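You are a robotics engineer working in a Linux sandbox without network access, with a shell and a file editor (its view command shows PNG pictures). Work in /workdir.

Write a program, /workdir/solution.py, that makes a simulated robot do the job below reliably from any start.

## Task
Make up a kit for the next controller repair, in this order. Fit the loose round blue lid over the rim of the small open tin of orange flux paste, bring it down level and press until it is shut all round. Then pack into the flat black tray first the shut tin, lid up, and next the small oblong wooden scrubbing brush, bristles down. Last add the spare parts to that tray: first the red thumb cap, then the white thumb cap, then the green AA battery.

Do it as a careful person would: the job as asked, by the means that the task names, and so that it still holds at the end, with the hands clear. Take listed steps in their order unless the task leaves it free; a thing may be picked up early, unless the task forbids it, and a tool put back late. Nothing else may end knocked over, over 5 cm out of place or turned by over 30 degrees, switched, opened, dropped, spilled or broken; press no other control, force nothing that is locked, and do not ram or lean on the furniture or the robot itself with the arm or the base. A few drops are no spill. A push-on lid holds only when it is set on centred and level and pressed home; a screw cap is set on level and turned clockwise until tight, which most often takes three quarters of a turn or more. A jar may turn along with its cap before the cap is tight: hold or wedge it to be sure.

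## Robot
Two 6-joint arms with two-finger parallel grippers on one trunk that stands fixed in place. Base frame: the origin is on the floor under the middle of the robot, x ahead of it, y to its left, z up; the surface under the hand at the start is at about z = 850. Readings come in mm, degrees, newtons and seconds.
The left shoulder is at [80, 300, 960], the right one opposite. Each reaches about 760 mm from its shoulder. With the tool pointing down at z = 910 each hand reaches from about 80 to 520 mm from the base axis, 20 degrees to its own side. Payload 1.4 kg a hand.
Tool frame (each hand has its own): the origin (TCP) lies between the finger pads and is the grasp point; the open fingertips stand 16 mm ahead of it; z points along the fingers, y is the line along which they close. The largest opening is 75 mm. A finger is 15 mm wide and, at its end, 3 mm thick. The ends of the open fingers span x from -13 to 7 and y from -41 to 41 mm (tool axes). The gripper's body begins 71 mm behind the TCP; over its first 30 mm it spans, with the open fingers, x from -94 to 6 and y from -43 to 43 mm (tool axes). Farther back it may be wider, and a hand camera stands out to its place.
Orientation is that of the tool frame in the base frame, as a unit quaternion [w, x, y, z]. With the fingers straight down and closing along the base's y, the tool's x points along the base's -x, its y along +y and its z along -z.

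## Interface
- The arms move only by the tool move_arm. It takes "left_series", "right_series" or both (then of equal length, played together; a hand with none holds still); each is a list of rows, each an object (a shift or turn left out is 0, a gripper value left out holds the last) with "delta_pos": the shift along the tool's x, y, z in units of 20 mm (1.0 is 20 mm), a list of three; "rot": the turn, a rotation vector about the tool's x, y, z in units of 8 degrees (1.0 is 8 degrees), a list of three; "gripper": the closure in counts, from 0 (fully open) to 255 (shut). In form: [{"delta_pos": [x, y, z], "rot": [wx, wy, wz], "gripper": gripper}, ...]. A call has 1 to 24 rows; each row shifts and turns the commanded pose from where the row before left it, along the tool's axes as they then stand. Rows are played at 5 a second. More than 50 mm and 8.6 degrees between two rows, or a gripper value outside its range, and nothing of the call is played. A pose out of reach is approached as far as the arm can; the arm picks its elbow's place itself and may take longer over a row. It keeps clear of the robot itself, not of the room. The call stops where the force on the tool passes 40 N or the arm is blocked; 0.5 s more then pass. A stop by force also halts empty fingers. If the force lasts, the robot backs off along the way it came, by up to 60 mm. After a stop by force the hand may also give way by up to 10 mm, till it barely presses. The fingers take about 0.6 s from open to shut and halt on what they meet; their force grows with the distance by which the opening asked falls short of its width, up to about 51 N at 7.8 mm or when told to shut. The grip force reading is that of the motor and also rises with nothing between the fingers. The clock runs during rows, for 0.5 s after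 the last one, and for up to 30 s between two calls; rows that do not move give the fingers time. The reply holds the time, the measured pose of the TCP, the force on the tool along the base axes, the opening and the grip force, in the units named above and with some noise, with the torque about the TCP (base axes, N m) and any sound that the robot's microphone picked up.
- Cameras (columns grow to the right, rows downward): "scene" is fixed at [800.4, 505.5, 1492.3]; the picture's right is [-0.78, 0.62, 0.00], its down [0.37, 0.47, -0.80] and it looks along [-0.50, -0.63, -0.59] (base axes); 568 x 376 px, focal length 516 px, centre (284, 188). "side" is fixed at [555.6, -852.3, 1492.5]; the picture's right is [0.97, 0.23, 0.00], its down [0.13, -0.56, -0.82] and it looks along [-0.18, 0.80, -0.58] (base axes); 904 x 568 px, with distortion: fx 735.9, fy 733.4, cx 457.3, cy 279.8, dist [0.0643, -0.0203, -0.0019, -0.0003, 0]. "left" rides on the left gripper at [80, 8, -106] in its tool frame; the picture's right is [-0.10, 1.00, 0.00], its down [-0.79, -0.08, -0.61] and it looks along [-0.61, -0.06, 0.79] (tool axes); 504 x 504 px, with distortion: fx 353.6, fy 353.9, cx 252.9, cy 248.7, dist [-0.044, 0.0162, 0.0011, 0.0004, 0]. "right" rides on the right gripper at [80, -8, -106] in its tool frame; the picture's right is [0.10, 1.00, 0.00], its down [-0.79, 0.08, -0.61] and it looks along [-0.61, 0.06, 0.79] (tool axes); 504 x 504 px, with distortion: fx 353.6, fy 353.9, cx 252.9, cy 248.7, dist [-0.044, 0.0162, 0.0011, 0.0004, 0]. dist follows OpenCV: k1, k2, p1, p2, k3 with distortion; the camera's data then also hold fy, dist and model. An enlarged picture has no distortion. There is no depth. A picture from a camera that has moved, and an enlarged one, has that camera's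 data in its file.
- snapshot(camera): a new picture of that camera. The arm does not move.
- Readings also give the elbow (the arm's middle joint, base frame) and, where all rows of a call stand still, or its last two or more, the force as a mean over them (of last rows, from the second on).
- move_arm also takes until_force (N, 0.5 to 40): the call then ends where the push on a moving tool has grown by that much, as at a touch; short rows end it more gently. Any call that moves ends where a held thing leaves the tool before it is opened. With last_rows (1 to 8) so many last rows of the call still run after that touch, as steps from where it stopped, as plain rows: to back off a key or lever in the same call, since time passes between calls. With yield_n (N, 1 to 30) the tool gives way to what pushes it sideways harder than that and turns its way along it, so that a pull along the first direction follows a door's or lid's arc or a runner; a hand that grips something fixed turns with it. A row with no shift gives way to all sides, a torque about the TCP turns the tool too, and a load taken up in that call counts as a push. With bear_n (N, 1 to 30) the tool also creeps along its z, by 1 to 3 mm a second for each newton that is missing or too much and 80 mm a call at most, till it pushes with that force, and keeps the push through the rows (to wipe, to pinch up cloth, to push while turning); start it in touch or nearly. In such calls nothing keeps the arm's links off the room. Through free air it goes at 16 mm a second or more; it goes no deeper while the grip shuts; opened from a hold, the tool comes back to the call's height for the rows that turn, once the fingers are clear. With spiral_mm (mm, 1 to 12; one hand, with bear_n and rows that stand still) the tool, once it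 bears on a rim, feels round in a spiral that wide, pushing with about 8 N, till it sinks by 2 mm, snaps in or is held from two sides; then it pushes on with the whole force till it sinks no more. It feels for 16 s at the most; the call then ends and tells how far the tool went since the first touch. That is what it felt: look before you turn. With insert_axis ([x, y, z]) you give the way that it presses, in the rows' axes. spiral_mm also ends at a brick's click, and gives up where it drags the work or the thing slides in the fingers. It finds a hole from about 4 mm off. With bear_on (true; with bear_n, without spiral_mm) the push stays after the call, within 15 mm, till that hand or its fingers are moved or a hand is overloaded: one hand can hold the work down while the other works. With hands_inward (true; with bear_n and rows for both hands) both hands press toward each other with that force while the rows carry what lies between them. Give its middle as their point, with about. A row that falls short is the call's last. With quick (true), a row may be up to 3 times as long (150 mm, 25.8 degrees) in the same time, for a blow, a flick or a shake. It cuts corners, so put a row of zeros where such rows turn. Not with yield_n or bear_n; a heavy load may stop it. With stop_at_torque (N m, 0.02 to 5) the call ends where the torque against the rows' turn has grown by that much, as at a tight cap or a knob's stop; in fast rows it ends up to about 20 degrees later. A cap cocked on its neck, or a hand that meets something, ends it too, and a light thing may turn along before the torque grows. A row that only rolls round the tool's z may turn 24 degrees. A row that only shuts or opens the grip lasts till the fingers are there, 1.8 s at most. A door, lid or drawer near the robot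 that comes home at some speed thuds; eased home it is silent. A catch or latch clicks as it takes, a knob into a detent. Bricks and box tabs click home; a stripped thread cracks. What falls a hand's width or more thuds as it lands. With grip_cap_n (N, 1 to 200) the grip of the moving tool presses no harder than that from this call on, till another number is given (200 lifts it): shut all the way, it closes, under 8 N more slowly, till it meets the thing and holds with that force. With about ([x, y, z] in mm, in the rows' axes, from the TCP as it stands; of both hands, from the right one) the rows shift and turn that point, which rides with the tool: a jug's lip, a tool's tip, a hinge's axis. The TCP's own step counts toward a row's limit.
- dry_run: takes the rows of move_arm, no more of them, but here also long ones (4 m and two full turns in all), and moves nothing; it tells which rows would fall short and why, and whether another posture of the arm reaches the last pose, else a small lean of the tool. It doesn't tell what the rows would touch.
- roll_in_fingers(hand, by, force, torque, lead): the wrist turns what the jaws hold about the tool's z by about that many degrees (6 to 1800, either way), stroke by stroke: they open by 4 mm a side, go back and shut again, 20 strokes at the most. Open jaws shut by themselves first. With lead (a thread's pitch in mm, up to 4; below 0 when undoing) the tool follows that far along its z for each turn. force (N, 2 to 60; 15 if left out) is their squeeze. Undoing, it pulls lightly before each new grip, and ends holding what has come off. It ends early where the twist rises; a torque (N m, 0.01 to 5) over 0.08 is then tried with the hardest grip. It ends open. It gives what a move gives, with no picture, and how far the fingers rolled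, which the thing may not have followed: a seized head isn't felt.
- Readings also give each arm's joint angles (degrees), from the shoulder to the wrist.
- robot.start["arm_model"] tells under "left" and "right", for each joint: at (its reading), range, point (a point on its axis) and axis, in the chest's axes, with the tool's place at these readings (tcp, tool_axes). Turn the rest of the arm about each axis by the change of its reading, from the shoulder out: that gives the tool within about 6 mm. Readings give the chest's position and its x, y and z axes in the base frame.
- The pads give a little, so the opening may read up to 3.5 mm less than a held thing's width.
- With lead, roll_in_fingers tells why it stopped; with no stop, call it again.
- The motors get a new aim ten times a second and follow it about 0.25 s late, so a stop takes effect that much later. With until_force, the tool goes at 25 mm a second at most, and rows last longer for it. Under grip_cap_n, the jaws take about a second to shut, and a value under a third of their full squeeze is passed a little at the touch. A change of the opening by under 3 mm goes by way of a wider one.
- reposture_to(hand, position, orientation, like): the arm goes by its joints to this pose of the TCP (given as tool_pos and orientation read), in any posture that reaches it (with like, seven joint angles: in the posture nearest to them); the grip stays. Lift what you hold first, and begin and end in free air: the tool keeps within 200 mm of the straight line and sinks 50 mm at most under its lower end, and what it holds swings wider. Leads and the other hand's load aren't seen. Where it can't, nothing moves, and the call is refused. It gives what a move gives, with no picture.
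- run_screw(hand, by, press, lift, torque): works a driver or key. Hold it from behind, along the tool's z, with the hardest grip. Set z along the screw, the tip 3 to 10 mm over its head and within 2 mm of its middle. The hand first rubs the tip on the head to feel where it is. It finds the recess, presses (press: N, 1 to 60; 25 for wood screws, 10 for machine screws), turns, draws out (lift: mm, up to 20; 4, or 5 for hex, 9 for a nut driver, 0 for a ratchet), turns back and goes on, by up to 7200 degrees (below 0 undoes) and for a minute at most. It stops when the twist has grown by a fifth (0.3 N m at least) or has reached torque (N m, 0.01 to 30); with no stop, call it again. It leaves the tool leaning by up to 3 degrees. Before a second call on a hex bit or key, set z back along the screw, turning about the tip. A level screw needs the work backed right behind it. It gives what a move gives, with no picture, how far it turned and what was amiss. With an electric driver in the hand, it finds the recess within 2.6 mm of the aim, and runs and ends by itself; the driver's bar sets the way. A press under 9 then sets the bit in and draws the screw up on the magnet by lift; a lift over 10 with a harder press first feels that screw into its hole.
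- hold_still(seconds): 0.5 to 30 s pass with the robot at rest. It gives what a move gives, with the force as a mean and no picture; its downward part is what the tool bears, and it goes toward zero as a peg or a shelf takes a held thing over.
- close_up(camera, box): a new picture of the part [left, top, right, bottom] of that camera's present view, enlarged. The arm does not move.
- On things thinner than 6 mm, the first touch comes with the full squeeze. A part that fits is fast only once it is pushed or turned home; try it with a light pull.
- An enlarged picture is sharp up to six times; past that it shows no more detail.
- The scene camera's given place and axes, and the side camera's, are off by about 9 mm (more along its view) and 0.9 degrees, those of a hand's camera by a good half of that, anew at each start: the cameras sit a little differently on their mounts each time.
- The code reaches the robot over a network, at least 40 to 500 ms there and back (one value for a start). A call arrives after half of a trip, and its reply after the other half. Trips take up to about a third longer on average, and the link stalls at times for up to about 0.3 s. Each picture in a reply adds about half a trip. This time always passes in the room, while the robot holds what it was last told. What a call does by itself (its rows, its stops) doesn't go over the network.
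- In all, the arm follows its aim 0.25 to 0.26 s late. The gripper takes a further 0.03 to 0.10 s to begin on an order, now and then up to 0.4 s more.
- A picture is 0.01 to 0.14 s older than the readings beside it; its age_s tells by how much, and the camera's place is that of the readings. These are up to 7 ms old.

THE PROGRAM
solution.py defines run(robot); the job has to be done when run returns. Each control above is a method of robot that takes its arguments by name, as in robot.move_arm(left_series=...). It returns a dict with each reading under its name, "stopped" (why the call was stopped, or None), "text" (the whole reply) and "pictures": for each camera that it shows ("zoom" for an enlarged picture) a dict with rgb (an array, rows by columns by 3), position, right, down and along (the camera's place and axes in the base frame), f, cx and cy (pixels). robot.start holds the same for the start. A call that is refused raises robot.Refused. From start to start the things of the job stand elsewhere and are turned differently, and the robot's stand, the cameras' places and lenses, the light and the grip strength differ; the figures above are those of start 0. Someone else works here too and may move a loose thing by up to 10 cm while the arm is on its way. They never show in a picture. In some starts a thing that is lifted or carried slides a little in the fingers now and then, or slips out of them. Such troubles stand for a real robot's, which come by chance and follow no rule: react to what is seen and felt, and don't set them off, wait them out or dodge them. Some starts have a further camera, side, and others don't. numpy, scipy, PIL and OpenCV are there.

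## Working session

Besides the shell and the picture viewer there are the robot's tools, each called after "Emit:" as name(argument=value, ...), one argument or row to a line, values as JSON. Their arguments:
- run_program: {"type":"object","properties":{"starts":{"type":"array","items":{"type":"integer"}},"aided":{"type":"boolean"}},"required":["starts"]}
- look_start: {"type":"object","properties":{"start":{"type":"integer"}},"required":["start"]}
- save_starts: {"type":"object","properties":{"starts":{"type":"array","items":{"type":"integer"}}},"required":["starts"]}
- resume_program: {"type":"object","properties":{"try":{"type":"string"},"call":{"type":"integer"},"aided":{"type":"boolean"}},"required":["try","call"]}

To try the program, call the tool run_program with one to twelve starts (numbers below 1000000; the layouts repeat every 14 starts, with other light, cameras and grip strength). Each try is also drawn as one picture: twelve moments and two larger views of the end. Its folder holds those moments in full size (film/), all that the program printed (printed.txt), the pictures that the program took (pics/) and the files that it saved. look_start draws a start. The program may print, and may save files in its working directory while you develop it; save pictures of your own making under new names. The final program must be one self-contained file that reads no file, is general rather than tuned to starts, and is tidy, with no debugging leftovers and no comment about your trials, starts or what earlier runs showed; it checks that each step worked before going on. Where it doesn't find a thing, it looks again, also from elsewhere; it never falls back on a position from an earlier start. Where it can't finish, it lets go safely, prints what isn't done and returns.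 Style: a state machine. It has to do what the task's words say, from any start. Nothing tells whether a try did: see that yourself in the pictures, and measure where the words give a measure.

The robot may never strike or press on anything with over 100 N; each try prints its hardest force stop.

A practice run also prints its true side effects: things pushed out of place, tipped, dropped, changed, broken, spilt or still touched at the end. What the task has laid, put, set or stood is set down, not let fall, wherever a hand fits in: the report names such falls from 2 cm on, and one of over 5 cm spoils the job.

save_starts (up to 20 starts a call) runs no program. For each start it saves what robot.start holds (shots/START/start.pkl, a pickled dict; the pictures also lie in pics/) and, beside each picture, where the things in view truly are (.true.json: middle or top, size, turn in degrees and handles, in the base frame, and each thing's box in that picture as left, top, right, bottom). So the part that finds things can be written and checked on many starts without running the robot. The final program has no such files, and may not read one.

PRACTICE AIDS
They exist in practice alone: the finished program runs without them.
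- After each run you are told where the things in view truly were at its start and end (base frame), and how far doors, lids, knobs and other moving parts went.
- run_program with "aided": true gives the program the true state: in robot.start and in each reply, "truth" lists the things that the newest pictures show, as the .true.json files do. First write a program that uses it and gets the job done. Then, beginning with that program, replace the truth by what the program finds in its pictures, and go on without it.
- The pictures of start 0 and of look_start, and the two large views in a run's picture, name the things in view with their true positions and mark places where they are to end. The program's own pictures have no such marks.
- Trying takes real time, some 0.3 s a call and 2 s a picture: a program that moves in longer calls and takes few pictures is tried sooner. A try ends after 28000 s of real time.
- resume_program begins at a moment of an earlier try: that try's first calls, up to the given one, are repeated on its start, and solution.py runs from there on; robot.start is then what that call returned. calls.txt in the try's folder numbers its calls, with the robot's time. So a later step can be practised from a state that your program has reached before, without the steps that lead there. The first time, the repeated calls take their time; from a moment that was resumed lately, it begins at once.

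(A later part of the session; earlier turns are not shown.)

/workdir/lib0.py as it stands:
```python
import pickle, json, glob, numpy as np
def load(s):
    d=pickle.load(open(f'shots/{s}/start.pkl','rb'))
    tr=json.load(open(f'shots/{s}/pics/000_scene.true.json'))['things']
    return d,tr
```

```bash
cd /workdir; cat src/g_job.py src/z_dev.py
```

```text
# ---------------------------------------------------------------------------- the job


class State(Enum):
    SURVEY = auto()
    FIND_LID = auto()
    FIND_NEXT = auto()
    APPROACH = auto()
    GRASP = auto()
    ALIGN_LID = auto()
    FIT_LID = auto()
    PRESS_LID = auto()
    CHECK_LID = auto()
    CARRY = auto()
    SET_DOWN = auto()
    INSPECT = auto()
    RECOVER = auto()
    GIVE_UP = auto()
    DONE = auto()


class Job:
    """The state machine. Each state has a method of its name that acts, checks and gives the next state."""

    MOST_VISITS = 16     # of one state for one thing
    MOST_SETBACKS = 6    # with one thing

    def __init__(self, robot):
        self.troubles = (Setback, robot.Refused)
        self.bench = Bench(robot)
        self.arm = self.bench.arms[0]
        self.thing = LID
        self.hold = self.goal = None
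        self.tray_known = self.tin_shut = False
        self.packed = []
        self.visits = Counter()

    def run(self):
        state = State.SURVEY
        while state is not State.DONE:
            self.visits[state, self.thing] += 1
            if self.visits[state, self.thing] > (self.MOST_SETBACKS if state is State.RECOVER else self.MOST_VISITS):
                state = State.GIVE_UP
            note('==', state.name, self.thing.name)  #DEV
            try:
                state = getattr(self, state.name.lower())()
            except self.troubles as trouble:
                note('SETBACK', trouble, tru(self.thing.name))  #DEV
                print(f"{state.name}: {trouble}")
                state = State.RECOVER

    def resume(self):
        return State.SURVEY if not self.tray_known else State.FIND_NEXT if self.tin_shut else State.FIND_LID

    def waiting(self):
        return [thing for thing in PACKING_ORDER if thing not in self.packed]

    def grasps_on(self, thing):
        if self.arm.load is thing:
            return [Grasp(self.arm, self.arm.hold)]
        return plan_grasps(self.bench.arms, thing, self.bench.poses[thing], self.bench.obstacles(thing))

    def plan(self):
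        """The grasp on the present thing and the pose that it is to go to, chosen to suit each other."""
        bench = self.bench
        if self.thing is LID:
            options = [(grasp, *plan_seat(grasp.arm, grasp.hold, bench.poses[TIN], bench.obstacles(LID, TIN)))
                       for grasp in self.grasps_on(LID)]
            return min(options, key=lambda option: option[0].cost + option[2])[:2]
        things = [thing for thing in self.waiting() if thing in bench.poses]
        return plan_packing([Slots(thing, self.grasps_on(thing), bench.tray, bench.obstacles(*things[:rank + 1]))
                             for rank, thing in enumerate(things)])

    def let_go(self):
        arm = self.arm
        self.bench.expect(arm.load, arm.load_pose)
        arm.grip(max(release_opening(arm.load), arm.opening + 10))
        arm.load = None
        arm.lift()
        arm.grip(FULL_OPENING)

    def lower_to(self, place):
        """Take the load over a place and bring it gently down there."""
        arm = self.arm
        arm.travel(arm.clear_of_things(place @ arm.hold))
        arm.check_load()
        arm.settle(shifted(place, z=TRAY_HEIGHT + 5) @ arm.hold, 2.5)
        arm.move(shifted(place, z=3) @ arm.hold, pace=6.0)
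        arm.settle(shifted(place, z=-1) @ arm.hold, 1.5, 2, pace=3.0)
        note('  down', place_of(arm.load_pose), tru(arm.load.name))  #DEV

    def free_hand(self):
        """Put back what the hand still holds, and lift it clear."""
        arm = self.arm
        if arm.has_load():
            self.lower_to(self.bench.poses[arm.load])
            self.let_go()
        elif arm.load:
            self.bench.expect(arm.load, arm.load_pose)
            arm.load = None
        arm.lift()
        arm.grip(FULL_OPENING)

    # The states

    def survey(self):
        self.tray_known = self.bench.survey(() if self.tin_shut else (LID, TIN, TAPE, *PACKING_ORDER[1:]))
        if not self.tray_known:
            raise Setback("the tray was not found")
        return self.resume()

    def find_lid(self):
        """Find the lid, and the tin too unless the lid lies on it."""
        bench, self.thing = self.bench, LID
        bench.find(LID)
        if TIN not in bench.poses or LID not in bench.askew:
            bench.find(TIN)
        return State.APPROACH

    def find_next(self):
        """Find the first thing that is not known to be packed. This also checks each set-down."""
        if not self.waiting():
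            return State.INSPECT
        self.thing = self.waiting()[0]
        self.bench.find(self.thing)
        if not self.bench.is_packed(self.thing):
            return State.APPROACH
        self.packed.append(self.thing)
        return State.FIND_NEXT

    def approach(self):
        """Hover just over the thing and look again, as it may have been moved meanwhile."""
        thing, bench = self.thing, self.bench
        grasp, _ = self.plan()
        self.arm, self.hold = grasp.arm, grasp.hold
        expected = bench.poses[thing]
        bench.park(but=self.arm)
        self.arm.travel(shifted(expected, z=thing.size[2] - thing.grip_height + 18) @ self.hold)
        if not bench.see(self.arm, thing):
            return self.resume()
        return State.GRASP if norm(twist_between(expected, bench.poses[thing])) < 8 else State.APPROACH

    def grasp(self):
        thing, arm, place = self.thing, self.arm, self.bench.poses[self.thing]
        hand = place @ self.hold
        arm.grip(approach_opening(thing))
        arm.settle(shifted(hand, z=thing.size[2] - thing.grip_height + 5), 2.5)
        arm.move(shifted(hand, z=3), pace=6.0)
        arm.settle(hand, 1.3, pace=3.0)
        arm.grip(0, thing.grip_force)
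        arm.load, arm.hold = thing, inv(place) @ arm.pose
        arm.check_load()
        arm.lift()
        arm.check_load()
        return State.ALIGN_LID if thing is LID else State.CARRY

    def align_lid(self):
        """Bring the lid over the tin, and see both in the hand camera."""
        arm, bench = self.arm, self.bench
        _, self.goal = self.plan()
        hover = arm.clear_of_things(self.goal @ arm.hold)
        for distance, direction in ((12, 0), (80, 150), (70, -90)):
            arm.travel(shifted(hover, *distance * toward(stance_of(hover)[HEADING] + direction)))
            arm.check_load()
            if bench.see(arm, TIN):
                return State.FIT_LID if apart(arm.load_pose, bench.poses[TIN]) < 25 else State.ALIGN_LID
        raise Setback("the tin is not to be seen from the hand that holds the lid")

    def fit_lid(self):
        """Look once more from close by, hook the lid over the rim and bring it down level."""
        arm, bench = self.arm, self.bench
        arm.settle(level_frame(*bench.poses[TIN][:2, 3], TIN.size[2] + 16, yaw_of(self.goal)) @ arm.hold, 2.0)
        arm.check_load()
        if not bench.examine(arm, TIN, bench.poses[TIN]):
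            return State.ALIGN_LID
        seat = level_frame(*bench.poses[TIN][:2, 3], LID_SEAT, yaw_of(self.goal))
        above, hooked, *rest = plan_hooking(arm, seat, bench.obstacles(LID, TIN))
        arm.settle(above @ arm.hold, 1.2, pace=5.0)
        note('  hook above', tru('lid', 'tin'))  #DEV
        arm.settle(hooked @ arm.hold, 1.2, pace=2.0)
        note('  hook down', tru('lid', 'tin'))  #DEV
        for pose in rest:
            arm.move(pose @ arm.hold, pace=1.5)
            note('  hook', tru('lid', 'tin'))  #DEV
        bench.expect(TIN, arm.load_pose)
        return State.PRESS_LID

    def press_lid(self):
        """Press harder step by step until the lid snaps, as long as it lies level and goes down."""
        arm = self.arm
        for force, highest in ((8, LID_SEAT + 2.5), (19, LID_SEAT + 1.2), (28, LID_SEAT + 1.2)):
            if arm.press(force):
                break
            arm.check_load()
            if arm.load_pose[2, 3] > highest or tilt_of(arm.load_pose) > 5:
                arm.lift()
                return State.ALIGN_LID
        self.let_go()
        return State.CHECK_LID

    def check_lid(self):
        """See from above that the lid lies level and at the height that it has on the shut tin."""
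        bench = self.bench
        bench.expect(SHUT_TIN, bench.poses.pop(LID))
        bench.find(SHUT_TIN)
        self.tin_shut = SHUT_TIN not in bench.askew
        if self.tin_shut:
            del bench.poses[TIN]
        else:
            bench.expect(LID, bench.poses.pop(SHUT_TIN))
        return self.resume()

    def carry(self):
        """Take the load to the near side of the tray, and see where the tray and its contents are."""
        arm, centre = self.arm, self.bench.tray[:2, 3]
        heading = bearing(centre - arm.base)
        yaw = heading - stance_of(arm.hold)[HEADING]
        arm.travel(level_frame(*centre - 80 * toward(heading), CARRY_HEIGHT, yaw) @ arm.hold)
        self.tray_known = self.bench.see_tray(arm, centre)
        if not self.tray_known:
            raise Setback("the tray is not to be seen")
        return State.SET_DOWN if norm(self.bench.tray[:2, 3] - centre) < 30 else State.CARRY

    def set_down(self):
        _, self.goal = self.plan()
        note('slot', place_of(self.goal))  #DEV
        self.lower_to(self.goal)
        self.let_go()
        return State.FIND_NEXT

    def inspect(self):
        """See that all of the kit still lies in the tray, and take the hands clear."""
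        for thing in reversed(PACKING_ORDER):
            self.bench.find(thing)
            if not self.bench.is_packed(thing):
                self.packed.remove(thing)
        if self.waiting():
            return State.FIND_NEXT
        self.bench.park()
        print("The kit is made up.")
        return State.DONE

    def recover(self):
        self.free_hand()
        return self.resume()

    def give_up(self):
        for step in (self.free_hand, self.free_hand, self.bench.park):
            with suppress(*self.troubles):
                step()
        undone = [f"pack the {thing.name}" for thing in self.waiting()]
        print("Not done:", ", ".join(["shut the tin"] * (not self.tin_shut) + undone) or "the last check of the kit")
        return State.DONE


def run(robot):
    Job(robot).run()


# ---- development wrapper
import pickle as _pickle, traceback as _tb, time as _time
np.set_printoptions(suppress=True, linewidth=250, precision=1)
_LOG = []; _NOTES = []; _TRUTH = {}
_NAMES = {'flux tin': 'tin', 'flux tin lid': 'lid', 'insulating tape': 'tape', 'board brush': 'brush', 'aa battery': 'battery', 'board tray': 'tray'}
def note(*a):
    s = f'[{len(_LOG)}] ' + ' '.join(f'{x:.2f}' if isinstance(x, (float, np.floating)) else str(x) for x in a)
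    _NOTES.append(s)
    if globals().get('_ECHO'): print(s)
def place_of(p): return np.r_[p[:3, 3], yaw_of(p)]
def _take(r):
    caps = [t for t in r.get('truth', []) if t['name'] == 'spare thumb cap']
    if len(caps) == 2: _TRUTH['red'], _TRUTH['white'] = caps
    elif caps and 'red' in _TRUTH:
        _TRUTH[min(('red', 'white'), key=lambda k: norm(np.subtract(_TRUTH[k]['centre'], caps[0]['centre'])))] = caps[0]
    for t in r.get('truth', []):
        t['n'] = len(_LOG)
        if t['name'] in _NAMES: _TRUTH[_NAMES[t['name']]] = t
def tru(*keys):
    out = []
    for k in keys:
        k = {'blue lid': 'lid', 'open tin': 'tin', 'shut tin': 'lid', 'red thumb cap': 'red', 'white thumb cap': 'white', 'tape roll': 'tape'}.get(k, k)
        t = _TRUTH.get(k)
        if t: out.append(f"<{k}@{t['n']} {t.get('centre', t.get('top'))} yaw {t.get('yaw')} tilt {t.get('tilt')} z {t.get('foot_top_z')}>")
    return ' '.join(out)
class _Proxy:
    def __init__(s, robot): s._r = robot; s.start = robot.start; s.Refused = robot.Refused; _take(robot.start)
    def __getattr__(s, name):
        def call(**k):
            try: r = getattr(s._r, name)(**k)
            except s.Refused as e:
                _LOG.append((name, k, str(e))); note('REFUSED', name, e); raise
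            rr = dict(r); rr['pictures'] = {c: {a: b for a, b in p.items() if a != 'rgb'} for c, p in r.get('pictures', {}).items()}
            _LOG.append((name, k, rr)); _take(r)
            extra = [l for l in r['text'].split('\n') if not l.startswith(('t:', 'left_', 'right_', 'chest', 'left joints', 'right joints')) and 'times;' not in l and l != 'taken' and 'stops so far' not in l]
            if extra or r.get('stopped'): note('   TEXT', r.get('stopped'), extra)
            return r
        return call
_run = run
def run(robot):
    t0 = _time.process_time()
    try: _run(_Proxy(robot))
    except Exception: note(_tb.format_exc()); print(_tb.format_exc()[-700:])
    finally:
        if not globals().get('_ECHO'):
            st = dict(robot.start)
            _pickle.dump((st, _LOG), open('log.pkl', 'wb')); open('notes.txt', 'w').write('\n'.join(_NOTES) + '\n')
        print('calls', len(_LOG), 'pics', sum(n in ('snapshot', 'close_up') for n, _, _ in _LOG), 'cpu', round(_time.process_time() - t0))
```

```bash
cd /workdir; ls runs/012_start12; ls runs/012_start12/film; cat runs/012_start12/printed.txt | tail -20; cat dev.py; cat n.sh tl.py sm.py pv.py
```

```text
calls.txt
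film
film.png
log.pkl
notes.txt
pics
printed.txt
solution.py
00_0s.png
01_21s.png
02_38s.png
03_61s.png
04_84s.png
05_100s.png
06_126s.png
07_148s.png
08_187s.png
09_234s.png
10_277s.png
11_337s.png
GRASP: the right arm was stopped: stopped in row 4 (right hand): the held thing left the tool; the commanded pose is now the measured one
The kit is made up.
calls 282 pics 84 cpu 31
import glob,pickle,os,sys
os.environ['OMP_NUM_THREADS']='1'
exec(compile(''.join(open(f).read() for f in sorted(glob.glob('/workdir/src/[a-y]_*.py'))),'prog','exec'))
np.set_printoptions(suppress=True,linewidth=200,precision=1)
from sheet import sheet
from lib0 import load
def picpose(p): return frame(p['position']-850*UP,Rotation.from_matrix(np.array([p['right'],p['down'],p['along']]).T).as_matrix())
def truths(tr):
    T={};caps=[RED_CAP,WHITE_CAP]
    for t in tr:
        k={'flux tin':TIN,'flux tin lid':LID,'insulating tape':TAPE,'board brush':BRUSH,'aa battery':BATTERY}.get(t['name'])
        if t['name']=='spare thumb cap' and caps: k=caps.pop(0)
        if t['name']=='board tray' and 'top' in t: T['tray']=level_frame(*t['top'][:2],0,t['yaw'])
        if k: T[k]=level_frame(*t['centre'][:2],t['foot_top_z'][0]-850,t['yaw'])
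    return T
def note(*a): print(' '.join(f'{x:.2f}' if isinstance(x, (float, np.floating)) else str(x) for x in a))
def place_of(p): return np.r_[p[:3, 3], yaw_of(p)]
def tru(*a): return ''
def draw(view,thing=None,pose=None):
    im=np.clip(view.rgb[...,::-1],0,255).astype(np.uint8).copy()
    cs=cv2.findContours(np.uint8(view.hidden>0),cv2.RETR_LIST,cv2.CHAIN_APPROX_SIMPLE)[0]; cv2.drawContours(im,cs,-1,(255,0,255),1)
    if pose is not None:
        for u in view.project(carry(pose,outline(thing,view,pose)[0])): cv2.circle(im,tuple(np.round(u).astype(int).tolist()),2,(0,255,0),-1)
    return im
def loadrun(run):
    st,L=pickle.load(open(f'/workdir/runs/{run}/log.pkl','rb'))
    F=sorted((f for f in glob.glob(f'/workdir/runs/{run}/pics/*.png') if not os.path.basename(f).startswith('000_')),key=lambda f:int(os.path.basename(f).split('_')[0]))
    F=iter(F)
    for n,k,r in L:
        if isinstance(r,dict):
            for c,p in r['pictures'].items(): p['file']=next(F); p['rgb']=cv2.imread(p['file'])[...,::-1].copy()
    return st,L
def scatter(x,y,xl,yl,title='',n=300):
    im=np.full((n,n,3),255,np.uint8); f=lambda a,b:(int((a-xl[0])/(xl[1]-xl[0])*n),int(n-(b-yl[0])/(yl[1]-yl[0])*n))
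    for g in np.arange(-3,3.1,.5): cv2.line(im,f(xl[0],g),f(xl[1],g),(120,)*3 if g==0 else (220,)*3)
    cv2.line(im,f(0,yl[0]),f(0,yl[1]),(120,)*3); cv2.rectangle(im,(0,0),(n-1,n-1),(0,0,0))
    for i,(a,b) in enumerate(zip(x,y)): cv2.circle(im,f(a,b),2,(int(255-255*i/len(x)),0,int(255*i/len(x))),-1)
    cv2.putText(im,title,(4,14),0,.45,(0,0,0),1,cv2.LINE_AA); return im
#!/bin/bash
# n.sh run from to [grep -v pattern]
awk -v a=${2:-0} -v b=${3:-99999} -F'[][]' '/^\[/{n=$2+0} n>=a && n<=b' /workdir/runs/$1/notes.txt | sed -e 's/  */ /g; s/np.float64(\([0-9]*\.[0-9][0-9]\?\)[0-9]*)/\1/g; s/array//g; s/\. / /g; s/\.0\([],> ]\)/\1/g; s/\[ /[/g; s/ \]/]/g; s/,//g' | grep -Ev "${4:-^$}" | cut -c1-${W:-200}
# tl.py RUN name... : timeline of true moves
import sys,pickle,numpy as np
st,L=pickle.load(open(f'/workdir/runs/{sys.argv[1]}/log.pkl','rb')); last={}
for i,(n,k,r) in enumerate(L):
    if not isinstance(r,dict): continue
    for t in r.get('truth',[]):
        if any(x in t['name'] for x in sys.argv[2:]) and 'centre' in t:
            c=np.array(t['centre']); o=last.get(t['name'])
            if o is None or np.linalg.norm(c-o[0])>1.5: print(i+1,f'(last {o and o[1]})',n,r.get('t'),t['name'],c,t.get('yaw'),t.get('tilt'),'R',r.get('right_tool_pos'),'L',r.get('left_tool_pos')); last[t['name']]=[c,i+1]
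            else: o[1]=i+1
# sm.py RUNPREFIX : compact summary
import sys,glob,re,os
AB={'SURVEY':'S','FIND_LID':'F','FIND_NEXT':'f','APPROACH':'a','GRASP':'G','ALIGN_LID':'l','FIT_LID':'H','PRESS_LID':'P','CHECK_LID':'K','CARRY':'c','SET_DOWN':'D ','INSPECT':'I','RECOVER':'!','GIVE_UP':'GIVEUP'}
for d in sorted(glob.glob(f'/workdir/runs/{sys.argv[1]}*'),key=lambda d:(d.split('_start')[0],int(d.split('start')[1]))):
    if not os.path.exists(d+'/notes.txt'): continue
    L=open(d+'/notes.txt').read().split('\n')
    print(os.path.basename(d),''.join(AB.get(l.split()[2],l.split()[2]) for l in L if '] == ' in l),'|',' / '.join(open(d+'/printed.txt').read().strip().split('\n')[-2:])[:150])
    ev=[re.sub(r' +',' ',re.sub(r'<.*','',l))[:110] for l in L if re.search('SETBACK|NOT SEEN|ASKEW|TOPPLED|REFUSED|TEXT|Error|failed',l) and 'heard: snap' not in l]
    for e in ev[:int(os.environ.get('N',6))]: print('     ',e)
    if len(ev)>6: print('      ...',len(ev))
# pv.py cols h run:call,call-call run:...
from dev import *
ims=[];lab=[]
for a in sys.argv[3:]:
    run,cs=a.split(':'); st,L=loadrun(run)
    for c in cs.split(','):
        lo,hi=(c.split('-')*2)[:2]
        for i in range(int(lo),min(int(hi),len(L))+1):
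            for n,p in L[i-1][2]['pictures'].items(): ims.append(p['rgb'][...,::-1].copy()); lab.append(f"{run.split('start')[1]}:{i}")
sheet(ims,'v/a.png',int(sys.argv[1]),int(sys.argv[2]),lab)
```

```bash
cd /workdir; W=230 ./n.sh 012_start12 100 165
```

```text
[100] move right [701.7 -157.8 60 17.7 50 0] off [5 3.4 2.1 0.3 0.4 -0.2] F [6.7 3.4 0.8] w 75.00
[101] move right [701.7 -157.8 59.9 17.7 50 0] off [-2.5 -0.5 -17.9 -0 -1.5 0.1] F [9.5 1.1 0.7] w 75.00
[102] move right [701.7 -157.8 59.9 17.7 50 0] off [-0.3 -0 -1.5 0 -0.1 0] F [-7 -2 -3.4] w 75.00
[104] calib brush [-1.2 3.3 -1 0 0.1] chi 6.43 mis 0.00
[104] seen brush [703 -161.7 0 16.3] <brush@104 [687 -161 867] yaw -163 tilt 0 z [850 884]>
[104] == GRASP brush
[105] grip 69.60 30 -> 69.80 [702.4 -158.8 60.1 16.8 50.2 0.5]
[106] move right [703 -161.7 46.9 16.3 50 0] off [0.3 -0.8 3 -0.1 0.4 -0.4] F [8.8 2.6 2.5] w 69.80
[107] move right [703 -161.7 46.9 16.3 50 0] off [-0.2 -1.1 0.2 0 0.1 -0.2] F [-6.9 -0.6 0.8] w 69.80
[108] move right [703 -161.7 25.9 16.3 50 0] off [-1.5 -0.1 -2.2 0.2 -0.7 -0.1] F [0.5 -0.2 2.2] w 69.80
[109] move right [703 -161.7 22.9 16.3 50 0] off [-0.2 -0.5 -0.5 -0.2 0 0.2] F [2.5 1.2 0.7] w 69.80
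[110] grip 0 25 -> 35.50 [702.3 -162.3 19.9 16.2 49.9 0.2]
[111] load (([1.2 -3.5 -1.8 -0.5 1.2 -5]) 0.31 ([703.8 -165.8 -1.8 11.3]) 1.2) <brush@111 [687 -162 867] yaw -163 tilt 0 z [850 884]>
[112] TEXT stopped in row 4 (right hand): the held thing left the tool; the commanded pose is now the measured one ['stopped in row 4 (right hand): the held thing left the tool; the commanded pose is now the measured one']
[112] SETBACK the right arm was stopped: stopped in row 4 (right hand): the held thing left the tool; the commanded pose is now the measured one <brush@112 [683 -163 867] yaw -163 tilt 0 z [850 884]>
[112] == RECOVER brush
[113] move right [702.1 -162.3 60 16.2 49.2 0.3] off [-0.5 -0.4 -2.2 0 -0.4 0.1] F [-2.3 -1.7 -1.6] w 0.10
[114] grip 75.00 30 -> 74.60 [703 -162 59.6 16.2 49.2 0.3]
[114] == FIND_NEXT brush
[115] move right [595 -188.1 130 11.8 35 0] off [1.5 -1.9 -1.1 0.1 -0.1 0.1] F [8.6 1.7 0.9] w 74.60
[117] calib brush new [0 0 0.2 -0.1 0.1] chi 0.05 mis 0.00
[117] seen brush [697.8 -162.6 0 16.6] <brush@117 [683 -163 867] yaw -163 tilt 0 z [850 884]>
[117] == APPROACH brush
[117] plan 42.65 [('right' 50 14) ('left' 35 3) ('left' 50 11) ('left' 45 9)] [0 0 22.9 -0 50 0]
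[118] move right [697.8 -162.6 60 16.6 50 0] off [-4 -0 3.2 -0 -0.6 0.1] F [-14 -3.2 -0.6] w 74.60
[119] move right [697.8 -162.6 59.9 16.6 50 0] off [4 0.8 5.1 0 1 -0.3] F [-3 -0.2 1.1] w 74.60
[120] move right [697.8 -162.6 59.9 16.6 50 0] off [-0.2 0.6 -2.4 -0.1 0 0.1] F [-8.3 -1.5 -1.2] w 74.60
[122] calib brush [-68.2 3.1 -0.3 0 0.3] chi 2778.95 mis 0.56
[122] calib brush new [0 0 -0.3 0 0.3] chi 0.28 mis 0.56
[122] seen brush [765.7 -165.7 0 16.7] <brush@122 [751 -164 867] yaw -163 tilt 0 z [850 884]>
[122] == APPROACH brush
[122] plan 78.68 [('right' 55 50) ('left' 35 3) ('left' 50 11) ('left' 45 9)] [-27.5 0 22.9 -0 55 0]
[123] move right [739.4 -173.6 60 16.7 55 -0] off [0.1 -0.3 -11.9 -0 -1.3 0] F [13.9 2.7 -0.8] w 74.60
[124] move right [739.4 -173.6 59.9 16.7 55 -0] off [-0.8 -0.5 -10 0.1 -0.7 0.1] F [-4.8 -1.3 -1.4] w 74.60
[125] move right [739.4 -173.6 59.9 16.7 55 -0] off [-0.4 1.2 2 -0.1 0.3 -0.3] F [14.7 2.3 0.3] w 74.60
[127] calib brush [-1.4 -4.3 0.7 -1.1 1.1] chi 19.34 mis 0.67
[127] seen brush [765.6 -163.4 0 19.8] <brush@127 [751 -164 867] yaw -163 tilt 0 z [850 884]>
[127] == GRASP brush
[128] grip 69.60 30 -> 70.00 [738.4 -173.4 64.6 17 55.1 -0.3]
[129] move right [739.7 -172.7 46.9 19.8 55 0] off [0.2 1.2 8.7 -0.2 1 -0.2] F [4 0.6 1.1] w 70.00
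[130] move right [739.7 -172.7 46.9 19.8 55 0] off [-0.6 1 -2.3 0.3 -0.4 0.1] F [-6.1 -1.1 0.8] w 70.00
[131] move right [739.7 -172.7 46.9 19.8 55 0] off [0.3 -0.7 -1.6 0.2 -0.2 -0] F [-3.8 -0.3 -1.6] w 70.00
[132] move right [739.7 -172.7 25.9 19.8 55 0] off [1.3 0.9 8.7 -0 0.8 -0.3] F [-0.2 0.5 1.4] w 70.00
[133] move right [739.7 -172.7 22.9 19.8 55 0] off [-0.7 -0.6 -2.7 -0 0.2 0.2] F [-15 -2.3 0.6] w 70.00
[134] move right [739.7 -172.7 22.9 19.8 55 0] off [-1.3 -0.2 -3.6 0 -0.4 0.2] F [-8.3 -1 0.2] w 70.00
[135] move right [739.7 -172.7 22.9 19.8 55 0] off [1.4 0.3 2.5 -0.3 0.1 -0.4] F [9.9 1.3 0.7] w 70.00
[136] grip 0 25 -> 35.70 [740.6 -173 22.8 19.5 54.8 -0.2]
[137] load (([-20.8 -11.8 -0.7 -0.3 0.3 -10.4]) 0.84 ([744.3 -175.9 -1.3 9.4]) 0.4) <brush@137 [752 -166 867] yaw -161 tilt 0 z [850 884]>
[138] move right [740.2 -173.8 66.5 19.5 54.9 -0.2] off [-2.3 0.9 -12 0.1 -2 0.2] F [-5 -1.2 0.5] w 35.70
[139] move right [740.2 -173.8 66.5 19.5 54.9 -0.2] off [0.1 0.6 -3 -0.1 0.2 -0] F [-10.9 -1.6 -2.4] w 35.70
[140] load (([4.8 3.9 -3.5 -0.9 3.6 8.1]) 0.55 ([747.2 -172.4 32.2 17.4]) 4.3) <brush@140 [747 -166 903] yaw -161 tilt 1 z [885 920]>
[140] == CARRY brush
[141] move right [738.4 -174.2 70 19.5 54.6 -0.1] off [0.8 0.3 2.5 -0.1 -0.2 0.1] F [-0.6 -0.3 -0.1] w 35.70
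[142] move right [569.8 -32 69.3 27.6 59 -0.1] off [-2.9 -3.7 -15.1 -0.4 -1.5 -0.8] F [2 0.1 -2.5] w 35.70
[143] move right [569.8 -32 69.3 27.6 59 -0.1] off [2.1 1 2.6 -0.3 0.7 0.1] F [0.1 -0.5 -2.9] w 35.70
[144] tray [636.8 79.9 0 85] [0.8 0.2 0.9 0.2] wide [636.8 79.9 0 85] [0.8 0.2 0.9 0.2] <tray@144 [623 75 856] yaw 82 tilt 0 z [850 862]>
[144] == CARRY brush
[145] move right [560.2 30.9 69.3 33.4 59 -0.1] off [1.7 2.1 4.3 0 0.6 0.1] F [-6.3 -4 -0.1] w 35.70
[146] move right [560.2 30.9 69.3 33.4 59 -0.1] off [1.7 0.5 3.1 0.3 0.2 -0.3] F [-4 -4.6 0.3] w 35.70
[147] tray [636.2 95.2 0 81] [0.2 0.8 1 1] wide [636.7 95.1 0 81] [0.2 0.8 1 1] <tray@147 [623 75 856] yaw 82 tilt 0 z [850 862]>
[147] == SET_DOWN brush
[147] plan 48.34 [('right' 59 37) ('left' 30 3) ('left' 35 3) ('left' 45 6)] [-11 0.9 26.3 2.1 59 -0.1]
[147] slot [656.2 38.2 2 -2.5]
[148] move right [645.3 39.5 69.3 -0.4 59 -0.1] off [0.1 1.9 4.1 0.3 0.2 0.1] F [8.2 7.4 1.9] w 35.70
[149] move right [645.3 39.5 69.3 -0.4 59 -0.1] off [-0.4 0.3 -0.3 0.1 -0.1 -0.2] F [0.8 1.2 -1] w 35.70
[150] load None <brush@150 [660 37 913] yaw 179 tilt 4 z [892 933]>
[151] move right [645.3 39.5 45.3 -0.4 59 -0.1] off [1.5 0.4 6.2 -0.1 0.5 0.4] F [0.9 0.6 0.7] w 35.70
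[152] move right [645.3 39.5 45.3 -0.4 59 -0.1] off [-1.4 0.8 -3.1 0.1 -0.5 -0] F [-0.1 0.2 0.8] w 35.70
[153] move right [645.3 39.5 45.3 -0.4 59 -0.1] off [0.4 -0.5 -1.2 0.1 -0.1 -0.3] F [9.2 6.5 -0.1] w 35.70
[154] move right [645.3 39.5 31.3 -0.4 59 -0.1] off [0.7 1.9 5.8 0.1 0.7 0.4] F [0.4 0.7 1.4] w 35.70
[155] move right [645.3 39.5 27.3 -0.4 59 -0.1] off [1.2 0.4 -0 -0.1 0.3 0.3] F [-9.9 -7.7 1.3] w 35.70
[155] down [657.5 38.7 1 -2.6] <brush@155 [661 38 872] yaw 179 tilt 5 z [851 893]>
[156] grip 50 30 -> 49.70 [646.6 40.1 27.6 -0.6 59.3 0.2]
[157] move right [646.6 40.1 60 -0.6 59.3 0.2] off [0.7 0.6 -10.9 0 -0.4 -0.2] F [-1.8 -1.9 -1.3] w 49.70
[158] move right [646.6 40.1 60 -0.6 59.3 0.2] off [-0.6 0.8 -6.5 0.2 -0.4 -0.3] F [-3.9 -3.3 -3] w 49.70
[159] grip 75.00 30 -> 74.80 [646.4 40.3 54.4 -0.4 59 -0.2]
[159] == FIND_NEXT brush
[160] move right [646.4 40.3 60 -0.4 59 -0.2] off [-0.9 -0.1 -2 -0.1 -0 -0.2] F [4.3 3.6 0.5] w 74.80
[161] move right [543.6 -25.9 130 29.6 35 0] off [-3 1.9 0.3 -0.2 0.1 -0.1] F [-2.7 -1.7 -3.4] w 74.80
[163] calib brush new [0 0 -2.2 -0.8 -0.1] chi 3.89 mis 0.00
[163] seen brush [669.8 35.9 2 -0.9] <brush@163 [658 38 869] yaw 179 tilt 0 z [852 886]>
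[163] == FIND_NEXT brush
[164] move right [296.5 -484.7 100 -38 10 0] off [-0.8 -0.1 3.4 -0.1 0.4 1.1] F [-4.7 3.7 -3.9] w 74.80
[165] move left [511.8 220.7 130 -10 20 0] off [-0.8 -0.3 -2.7 -0.2 -0.3 0] F [2.9 -1.3 1.9] w 74.90
```

```bash
cd /workdir; python3 tl.py 012_start12 brush lid| tail -32; python3 - <<'E'
import pickle,numpy as np
st,L=pickle.load(open('/workdir/runs/012_start12/log.pkl','rb'))
for i in range(138,148):
    n,k,r=L[i]
    print(i+1,n,r.get('t'),[(t['top'],t['yaw']) for t in r.get('truth',[]) if 'tray' in t['name'] and 'top' in t], r.get('right_tool_pos'), r.get('right_contact_force'))
print([ (t['name'],t.get('centre',t.get('top')),t.get('size')) for t in st['truth']])
E
python3 pv.py 4 380 012_start12:104,111,122,127,137,140,144,147
```

```text
48 (last 47) move_arm 59.5 flux tin lid [ 497. -211.  870.] -121.0 1 R [487.0, -216.0, 878.5] L [295.0, 482.9, 956.8]
49 (last 48) move_arm 60.8 flux tin lid [ 498. -215.  869.] -121.0 0 R [487.8, -220.3, 878.1] L [294.9, 482.8, 956.8]
52 (last 51) move_arm 72.1 flux tin lid [ 498. -215.  867.] -121.0 0 R [488.2, -220.3, 876.2] L [295.0, 482.6, 956.9]
75 (last 74) move_arm 96.6 flux tin lid [ 494. -216.  906.] -121.0 1 R [490.2, -217.8, 903.8] L [294.8, 482.3, 957.1]
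76 (last 75) move_arm 97.5 flux tin lid [ 497. -216.  910.] -121.0 0 R [492.5, -217.0, 906.8] L [294.8, 482.3, 957.1]
78 (last 77) move_arm 100.2 flux tin lid [546. -44. 911.] -103.0 1 R [542.3, -48.6, 909.3] L [294.8, 482.3, 957.1]
80 (last 79) move_arm 104.2 flux tin lid [593.  -2. 919.] -101.0 0 R [585.4, -9.4, 910.0] L [294.7, 482.3, 957.2]
82 (last 81) move_arm 106.2 flux tin lid [588.  -6. 874.] -101.0 2 R [585.0, -11.7, 874.6] L [294.7, 482.2, 957.2]
84 (last 83) move_arm 108.6 flux tin lid [589.  -4. 880.] -101.0 1 R [586.0, -11.4, 880.2] L [294.7, 482.2, 957.2]
85 (last 84) move_arm 109.7 flux tin lid [588.  -5. 870.] -101.0 1 R [584.7, -10.1, 870.2] L [294.7, 482.2, 957.2]
86 (last 85) move_arm 110.8 flux tin lid [590.  -4. 869.] -101.0 0 R [587.1, -10.8, 868.2] L [294.7, 482.2, 957.2]
112 (last 111) move_arm 139.8 board brush [ 683. -163.  867.] -163.0 0 R [682.4, -165.3, 903.7] L [294.5, 481.9, 957.5]
118 (last 117) move_arm 147.4 board brush [ 736. -164.  867.] -163.0 0 R [674.0, -165.7, 912.7] L [294.4, 481.8, 957.5]
119 (last 118) move_arm 148.2 board brush [ 751. -164.  867.] -163.0 0 R [682.1, -164.8, 914.0] L [294.4, 481.9, 957.5]
136 (last 135) move_arm 166.9 board brush [ 752. -166.  867.] -161.0 0 R [722.6, -175.8, 870.6] L [294.4, 481.8, 957.5]
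138 (last 137) move_arm 168.7 board brush [ 759. -165.  926.] -161.0 1 R [719.8, -175.7, 903.0] L [294.4, 481.8, 957.5]
139 (last 138) move_arm 169.8 board brush [ 745. -167.  898.] -161.0 1 R [722.2, -175.9, 911.2] L [294.4, 481.8, 957.5]
140 (last 139) close_up None board brush [ 747. -166.  903.] -161.0 1 R None L None
141 (last 140) move_arm 170.9 board brush [ 754. -165.  933.] -161.0 2 R [721.0, -176.7, 920.5] L [294.4, 481.7, 957.5]
142 (last 141) move_arm 174.0 board brush [572. -29. 890.] -154.0 2 R [549.6, -43.1, 899.9] L [294.4, 481.7, 957.5]
142 (last 141) move_arm 174.0 flux tin lid [573.  76. 869.] -103.0 0 R [549.6, -43.1, 899.9] L [294.4, 481.7, 957.5]
143 (last 142) move_arm 175.1 board brush [583. -21. 917.] -154.0 5 R [554.7, -38.5, 916.9] L [294.4, 481.7, 957.5]
145 (last 144) move_arm 177.6 board brush [572.  45. 919.] -147.0 5 R [545.7, 23.8, 918.8] L [294.4, 481.7, 957.5]
146 (last 145) move_arm 178.5 board brush [571.  44. 918.] -147.0 5 R [545.6, 22.2, 917.8] L [294.4, 481.7, 957.5]
148 (last 147) move_arm 183.1 board brush [664.  40. 925.] 179.0 5 R [629.0, 37.2, 921.4] L [294.3, 481.9, 957.5]
149 (last 148) move_arm 184.0 board brush [660.  37. 913.] 179.0 4 R [628.5, 35.6, 917.1] L [294.4, 481.7, 957.5]
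151 (last 150) move_arm 185.6 board brush [661.  38. 896.] 179.0 5 R [630.5, 35.8, 899.4] L [294.4, 481.7, 957.5]
152 (last 151) move_arm 186.5 board brush [659.  38. 887.] 179.0 4 R [627.6, 36.1, 890.4] L [294.4, 481.7, 957.5]
153 (last 152) move_arm 187.5 board brush [660.  37. 888.] 179.0 4 R [629.4, 34.9, 892.2] L [294.4, 481.7, 957.5]
154 (last 153) move_arm 188.8 board brush [662.  38. 882.] 179.0 5 R [629.7, 37.3, 884.9] L [294.4, 481.7, 957.5]
155 (last 154) move_arm 190.3 board brush [661.  38. 872.] 179.0 5 R [630.2, 35.9, 875.2] L [294.4, 481.7, 957.5]
156 (last 155) move_arm 191.8 board brush [658.  38. 869.] 179.0 0 R [630.3, 36.0, 875.5] L [294.4, 481.7, 957.5]
139 move_arm 169.8 [([640.0, -2.0, 852.0], 85.0)] [722.2, -175.9, 911.2] [-10.9, -1.6, -2.4]
140 close_up None [([640.0, -2.0, 852.0], 85.0)] None None
141 move_arm 170.9 [([640.0, -2.0, 852.0], 85.0)] [721.0, -176.7, 920.5] [-0.6, -0.3, -0.1]
142 move_arm 174.0 [([623.0, 75.0, 852.0], 82.0)] [549.6, -43.1, 899.9] [2.0, 0.1, -2.5]
143 move_arm 175.1 [([623.0, 75.0, 852.0], 82.0)] [554.7, -38.5, 916.9] [0.1, -0.5, -2.9]
144 snapshot None [([623.0, 75.0, 852.0], 82.0)] None None
145 move_arm 177.6 [([623.0, 75.0, 852.0], 82.0)] [545.7, 23.8, 918.8] [-6.3, -4.0, -0.1]
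146 move_arm 178.5 [([623.0, 75.0, 852.0], 82.0)] [545.6, 22.2, 917.8] [-4.0, -4.6, 0.3]
147 snapshot None [([623.0, 75.0, 852.0], 82.0)] None None
148 move_arm 183.1 [([623.0, 75.0, 852.0], 82.0)] [629.0, 37.2, 921.4] [8.2, 7.4, 1.9]
[('flux tin', [495.0, -203.0, 859.0], [55.0, 55.0, 18.0]), ('board tray', [640.0, -2.0, 852.0], [174.0, 184.0]), ('board brush', [687.0, -161.0, 867.0], [95.0, 36.0, 34.0]), ('spare thumb cap', [569.0, 208.0, 859.0], [25.0, 24.0, 19.0]), ('spare thumb cap', [391.0, 55.0, 859.0], [25.0, 24.0, 19.0]), ('aa battery', [372.0, 179.0, 857.0], [50.0, 14.0, 15.0]), ('flux tin lid', [470.0, -110.0, 854.0], [62.0, 62.0, 8.0]), ('sponge', [650.0, 220.0, 866.0], None), ('insulating tape', [470.0, -40.0, 859.0], [62.0, 62.0, 19.0]), ('rubber stamp', [665.0, 385.0, 889.0], [62.0, 32.0, 78.0]), ('repair ticket', [637.0, 500.0, 850.0], [127.0, 76.0, 0.0]), ('new joystick module', [746.0, 210.0, 863.0], [21.0, 16.0, 22.0]), ('new joystick module', [746.0, 172.0, 863.0], [21.0, 16.0, 22.0]), ('scrap tray', [770.0, 300.0, 867.0], [104.0, 96.0, 34.0]), ('worn joystick module', [773.0, 322.0, 863.0], [21.0, 16.0, 22.0]), ('new joystick module', [746.0, 134.0, 863.0], [21.0, 16.0, 22.0])]
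```

View /workdir/v/a.png

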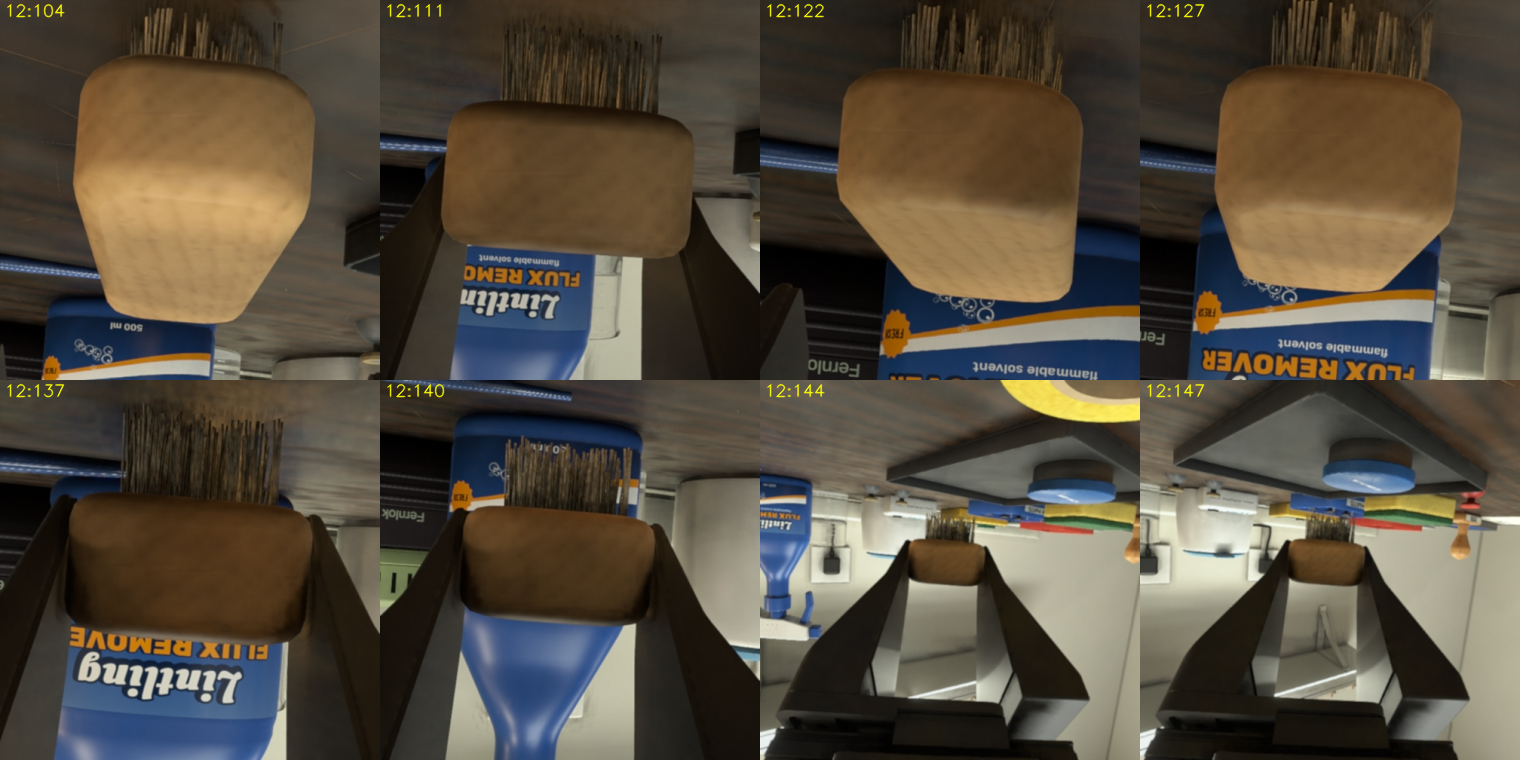

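View /workdir/runs/012_start12/film.png

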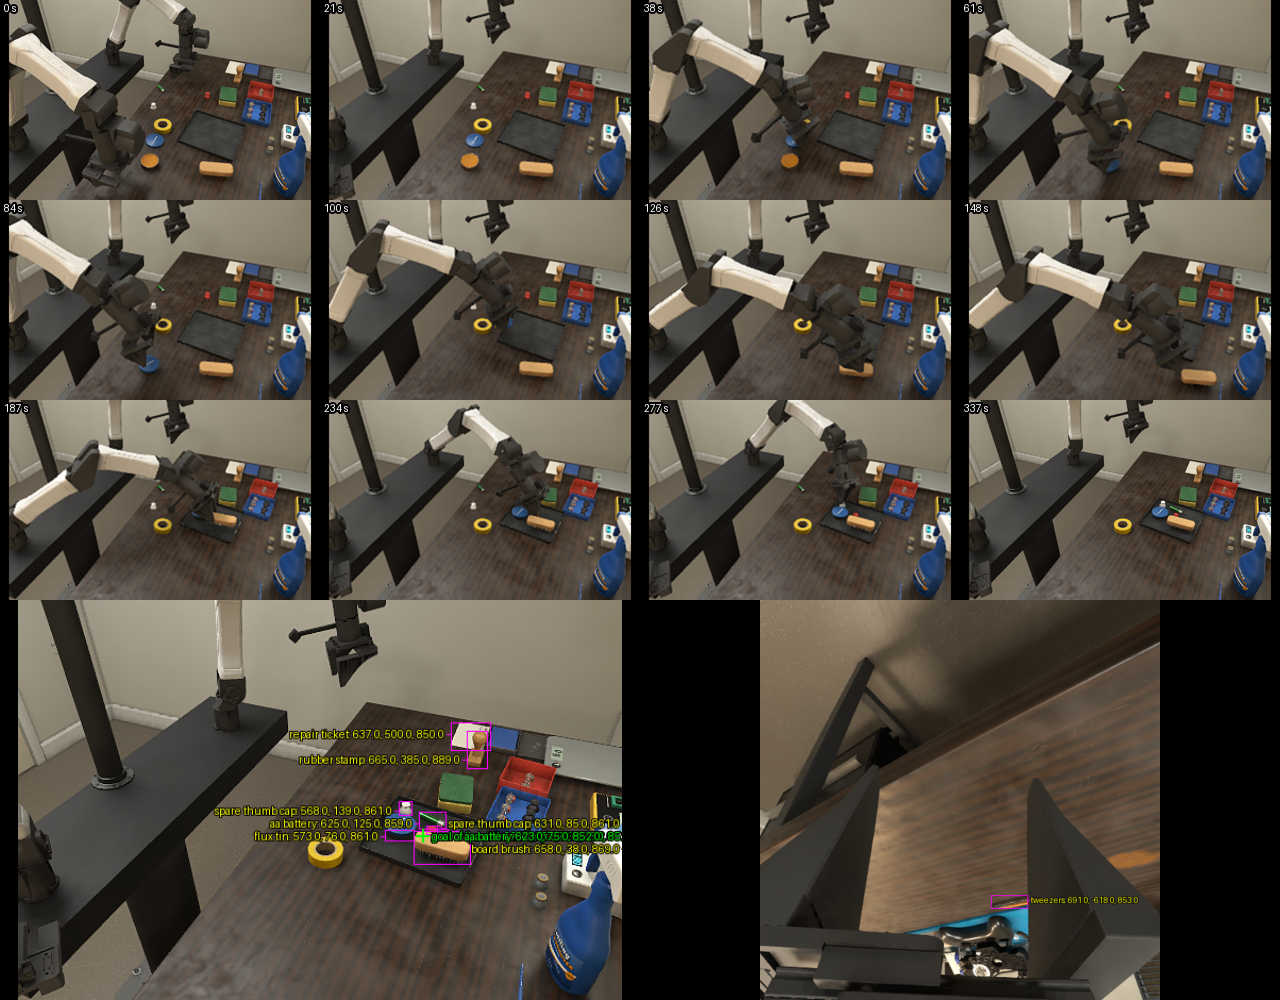

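```bash
cd /workdir; sed -n 130,146p runs/012_start12/calls.txt; python3 - <<'E'
import pickle,numpy as np
np.set_printoptions(suppress=True,precision=2,linewidth=200)
st,L=pickle.load(open('/workdir/runs/012_start12/log.pkl','rb'))
for i in [135,137,138,140,141,142]:
    n,k,r=L[i]
    print(i+1,r['t'],r['right_joint angles'],r['right_tool_pos'])
    for row in k['right_series']: print('     ',np.array(row.get('delta_pos',[0]*3))*20,np.array(row.get('rot',[0]*3))*8)
print(L[137][2]['text'])
E
cat > x4.py <<'E'
import pickle, numpy as np
from scipy.spatial.transform import Rotation
np.set_printoptions(suppress=True, precision=1, linewidth=200)
def run(robot):
    out=[]
    last=[robot.start]
    def rep(tag,r):
        b=[t['centre'] for t in r.get('truth',[]) if 'brush' in t['name']]; tr=[t['top'] for t in r.get('truth',[]) if t['name']=='board tray' and 'top' in t]
        out.append(f"{tag} t={r.get('t')} {r.get('right_tool_pos')} {r.get('right_joint angles')} brush {b} tray {tr}"); last[0]=r
    def mv(d,prof,tag):
        R=Rotation.from_quat(np.roll(last[0]['right_orientation'],-1)).as_matrix()
        prof=np.array(prof,float)/sum(prof)
        rep(tag,robot.move_arm(right_series=[{'delta_pos':(R.T@np.array(d,float)*p/20).tolist()} for p in prof]))
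    def wait(n):
        for _ in range(n): rep('  hold',robot.hold_still(seconds=0.5))
    wait(3)
    mv([0,0,55],[1]*4,'lift 4'); wait(10)
    mv([0,0,40],[1,2,3,4,4,3,2,1],'lift smooth'); wait(6)
    mv([0,0,-10],[1],'down 1'); wait(6)
    mv([0,0,20],[1],'up 1'); wait(6)
    mv([-168,142,0],[1]*12,'carry'); wait(6)
    open('notes.txt','w').write('\n'.join(out)+'\n')
E
cp x4.py solution.py
```

```text
130 158.1 s move_arm
131 159.0 s move_arm
132 160.4 s move_arm
133 162.0 s move_arm
134 162.9 s move_arm
135 164.0 s move_arm
136 166.9 s move_arm
137 167.1 s close_up
138 168.7 s move_arm
139 169.8 s move_arm
140 169.9 s close_up
141 170.9 s move_arm
142 174.0 s move_arm
143 175.1 s move_arm
144 175.3 s snapshot
145 177.6 s move_arm
146 178.5 s move_arm
136 166.9 [8.9, 66.5, 0.0, 39.8, 22.2, 81.8, -4.6] [722.6, -175.8, 870.6]
      [0 0 0] [0 0 0]
      [0 0 0] [0 0 0]
138 168.7 [9.0, 71.2, 0.0, 21.9, 37.4, 81.9, -4.7] [719.8, -175.7, 903.0]
      [-15.53   0.25 -10.16] [ 0.05 -0.61 -0.09]
      [ 0.41  0.24 -1.34] [-0.07  0.91  0.14]
      [-6.07  0.28 -5.16] [-0.02  0.27  0.04]
      [-8.68  0.32 -6.86] [ 0. -0. -0.]
139 169.8 [8.9, 66.5, 0.0, 30.8, 30.9, 81.8, -4.5] [722.2, -175.9, 911.2]
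      [-4.9  -0.34 -2.96] [ 0.06 -1.01  0.25]
      [-4.98 -0.52 -2.85] [ 0.06 -1.01 -0.01]
141 170.9 [8.8, 68.9, 0.0, 23.4, 36.5, 81.7, -4.4] [721.0, -176.7, 920.5]
      [-6.39  0.33 -5.31] [-0.02  0.21  0.03]
142 174.0 [28.0, 31.1, 0.0, 98.8, -4.4, 91.4, 1.5] [549.6, -43.1, 899.9]
      [ 7.3  17.01 -7.04] [-0.28 -0.31 -0.38]
      [ 6.98 15.34 -7.16] [-0.53 -0.36 -0.44]
      [ 6.75 15.43 -7.01] [-0.53 -0.36 -0.44]
      [ 6.54 15.53 -6.88] [-0.54 -0.36 -0.44]
      [ 6.35 15.62 -6.76] [-0.54 -0.36 -0.44]
      [ 6.16 15.71 -6.63] [-0.54 -0.36 -0.44]
      [ 5.97 15.8  -6.51] [-0.54 -0.36 -0.44]
      [ 5.78 15.89 -6.38] [-0.54 -0.36 -0.44]
      [ 5.6  15.98 -6.26] [-0.54 -0.36 -0.43]
      [ 5.42 16.06 -6.13] [-0.54 -0.36 -0.43]
      [ 5.23 16.15 -6.  ] [-0.55 -0.37 -0.43]
      [ 5.05 16.23 -5.87] [-0.55 -0.37 -0.43]
143 175.1 [28.0, 30.1, 0.0, 97.8, -4.7, 91.0, 2.1] [554.7, -38.5, 916.9]
      [-7.22 -0.46 -2.49] [-0.26 -0.75  0.32]
      [-7.22  1.1  -2.41] [-0.38 -0.74  0.24]
t: 168.7
left_tool_pos: [294.4, 481.8, 957.5]
left_orientation: [0.078, -0.323, 0.943, 0.028]
left_contact_force: [-0.1, 0.5, 0.0]
left_wrist_torque: [-0.03, -0.01, -0.04]
left_grip_width: 74.9
left_gripper_force: 0.0
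left_joint angles: [-37.8, 6.3, 0.0, 102.2, 62.0, 90.2, 0.0]
left_elbow: [100.4, 330.5, 1225.3]
right_tool_pos: [719.8, -175.7, 903.0]
right_orientation: [0.415, -0.137, 0.896, 0.08]
right_contact_force: [-5.0, -1.2, 0.5]
right_wrist_torque: [0.04, 0.02, -0.01]
right_grip_width: 35.7
right_gripper_force: 21.4
right_joint angles: [9.0, 71.2, 0.0, 21.9, 37.4, 81.9, -4.7]
right_elbow: [326.6, -260.6, 1043.2]
right joints allow a turn about the tool's z of: [120.0, -110.0]
chest position: [0.1, -0.0, 960.1]
chest axes: [[1.0, 0.0, 0.0], [0.0, 1.0, 0.0], [0.0, 0.0, 1.0]]
```

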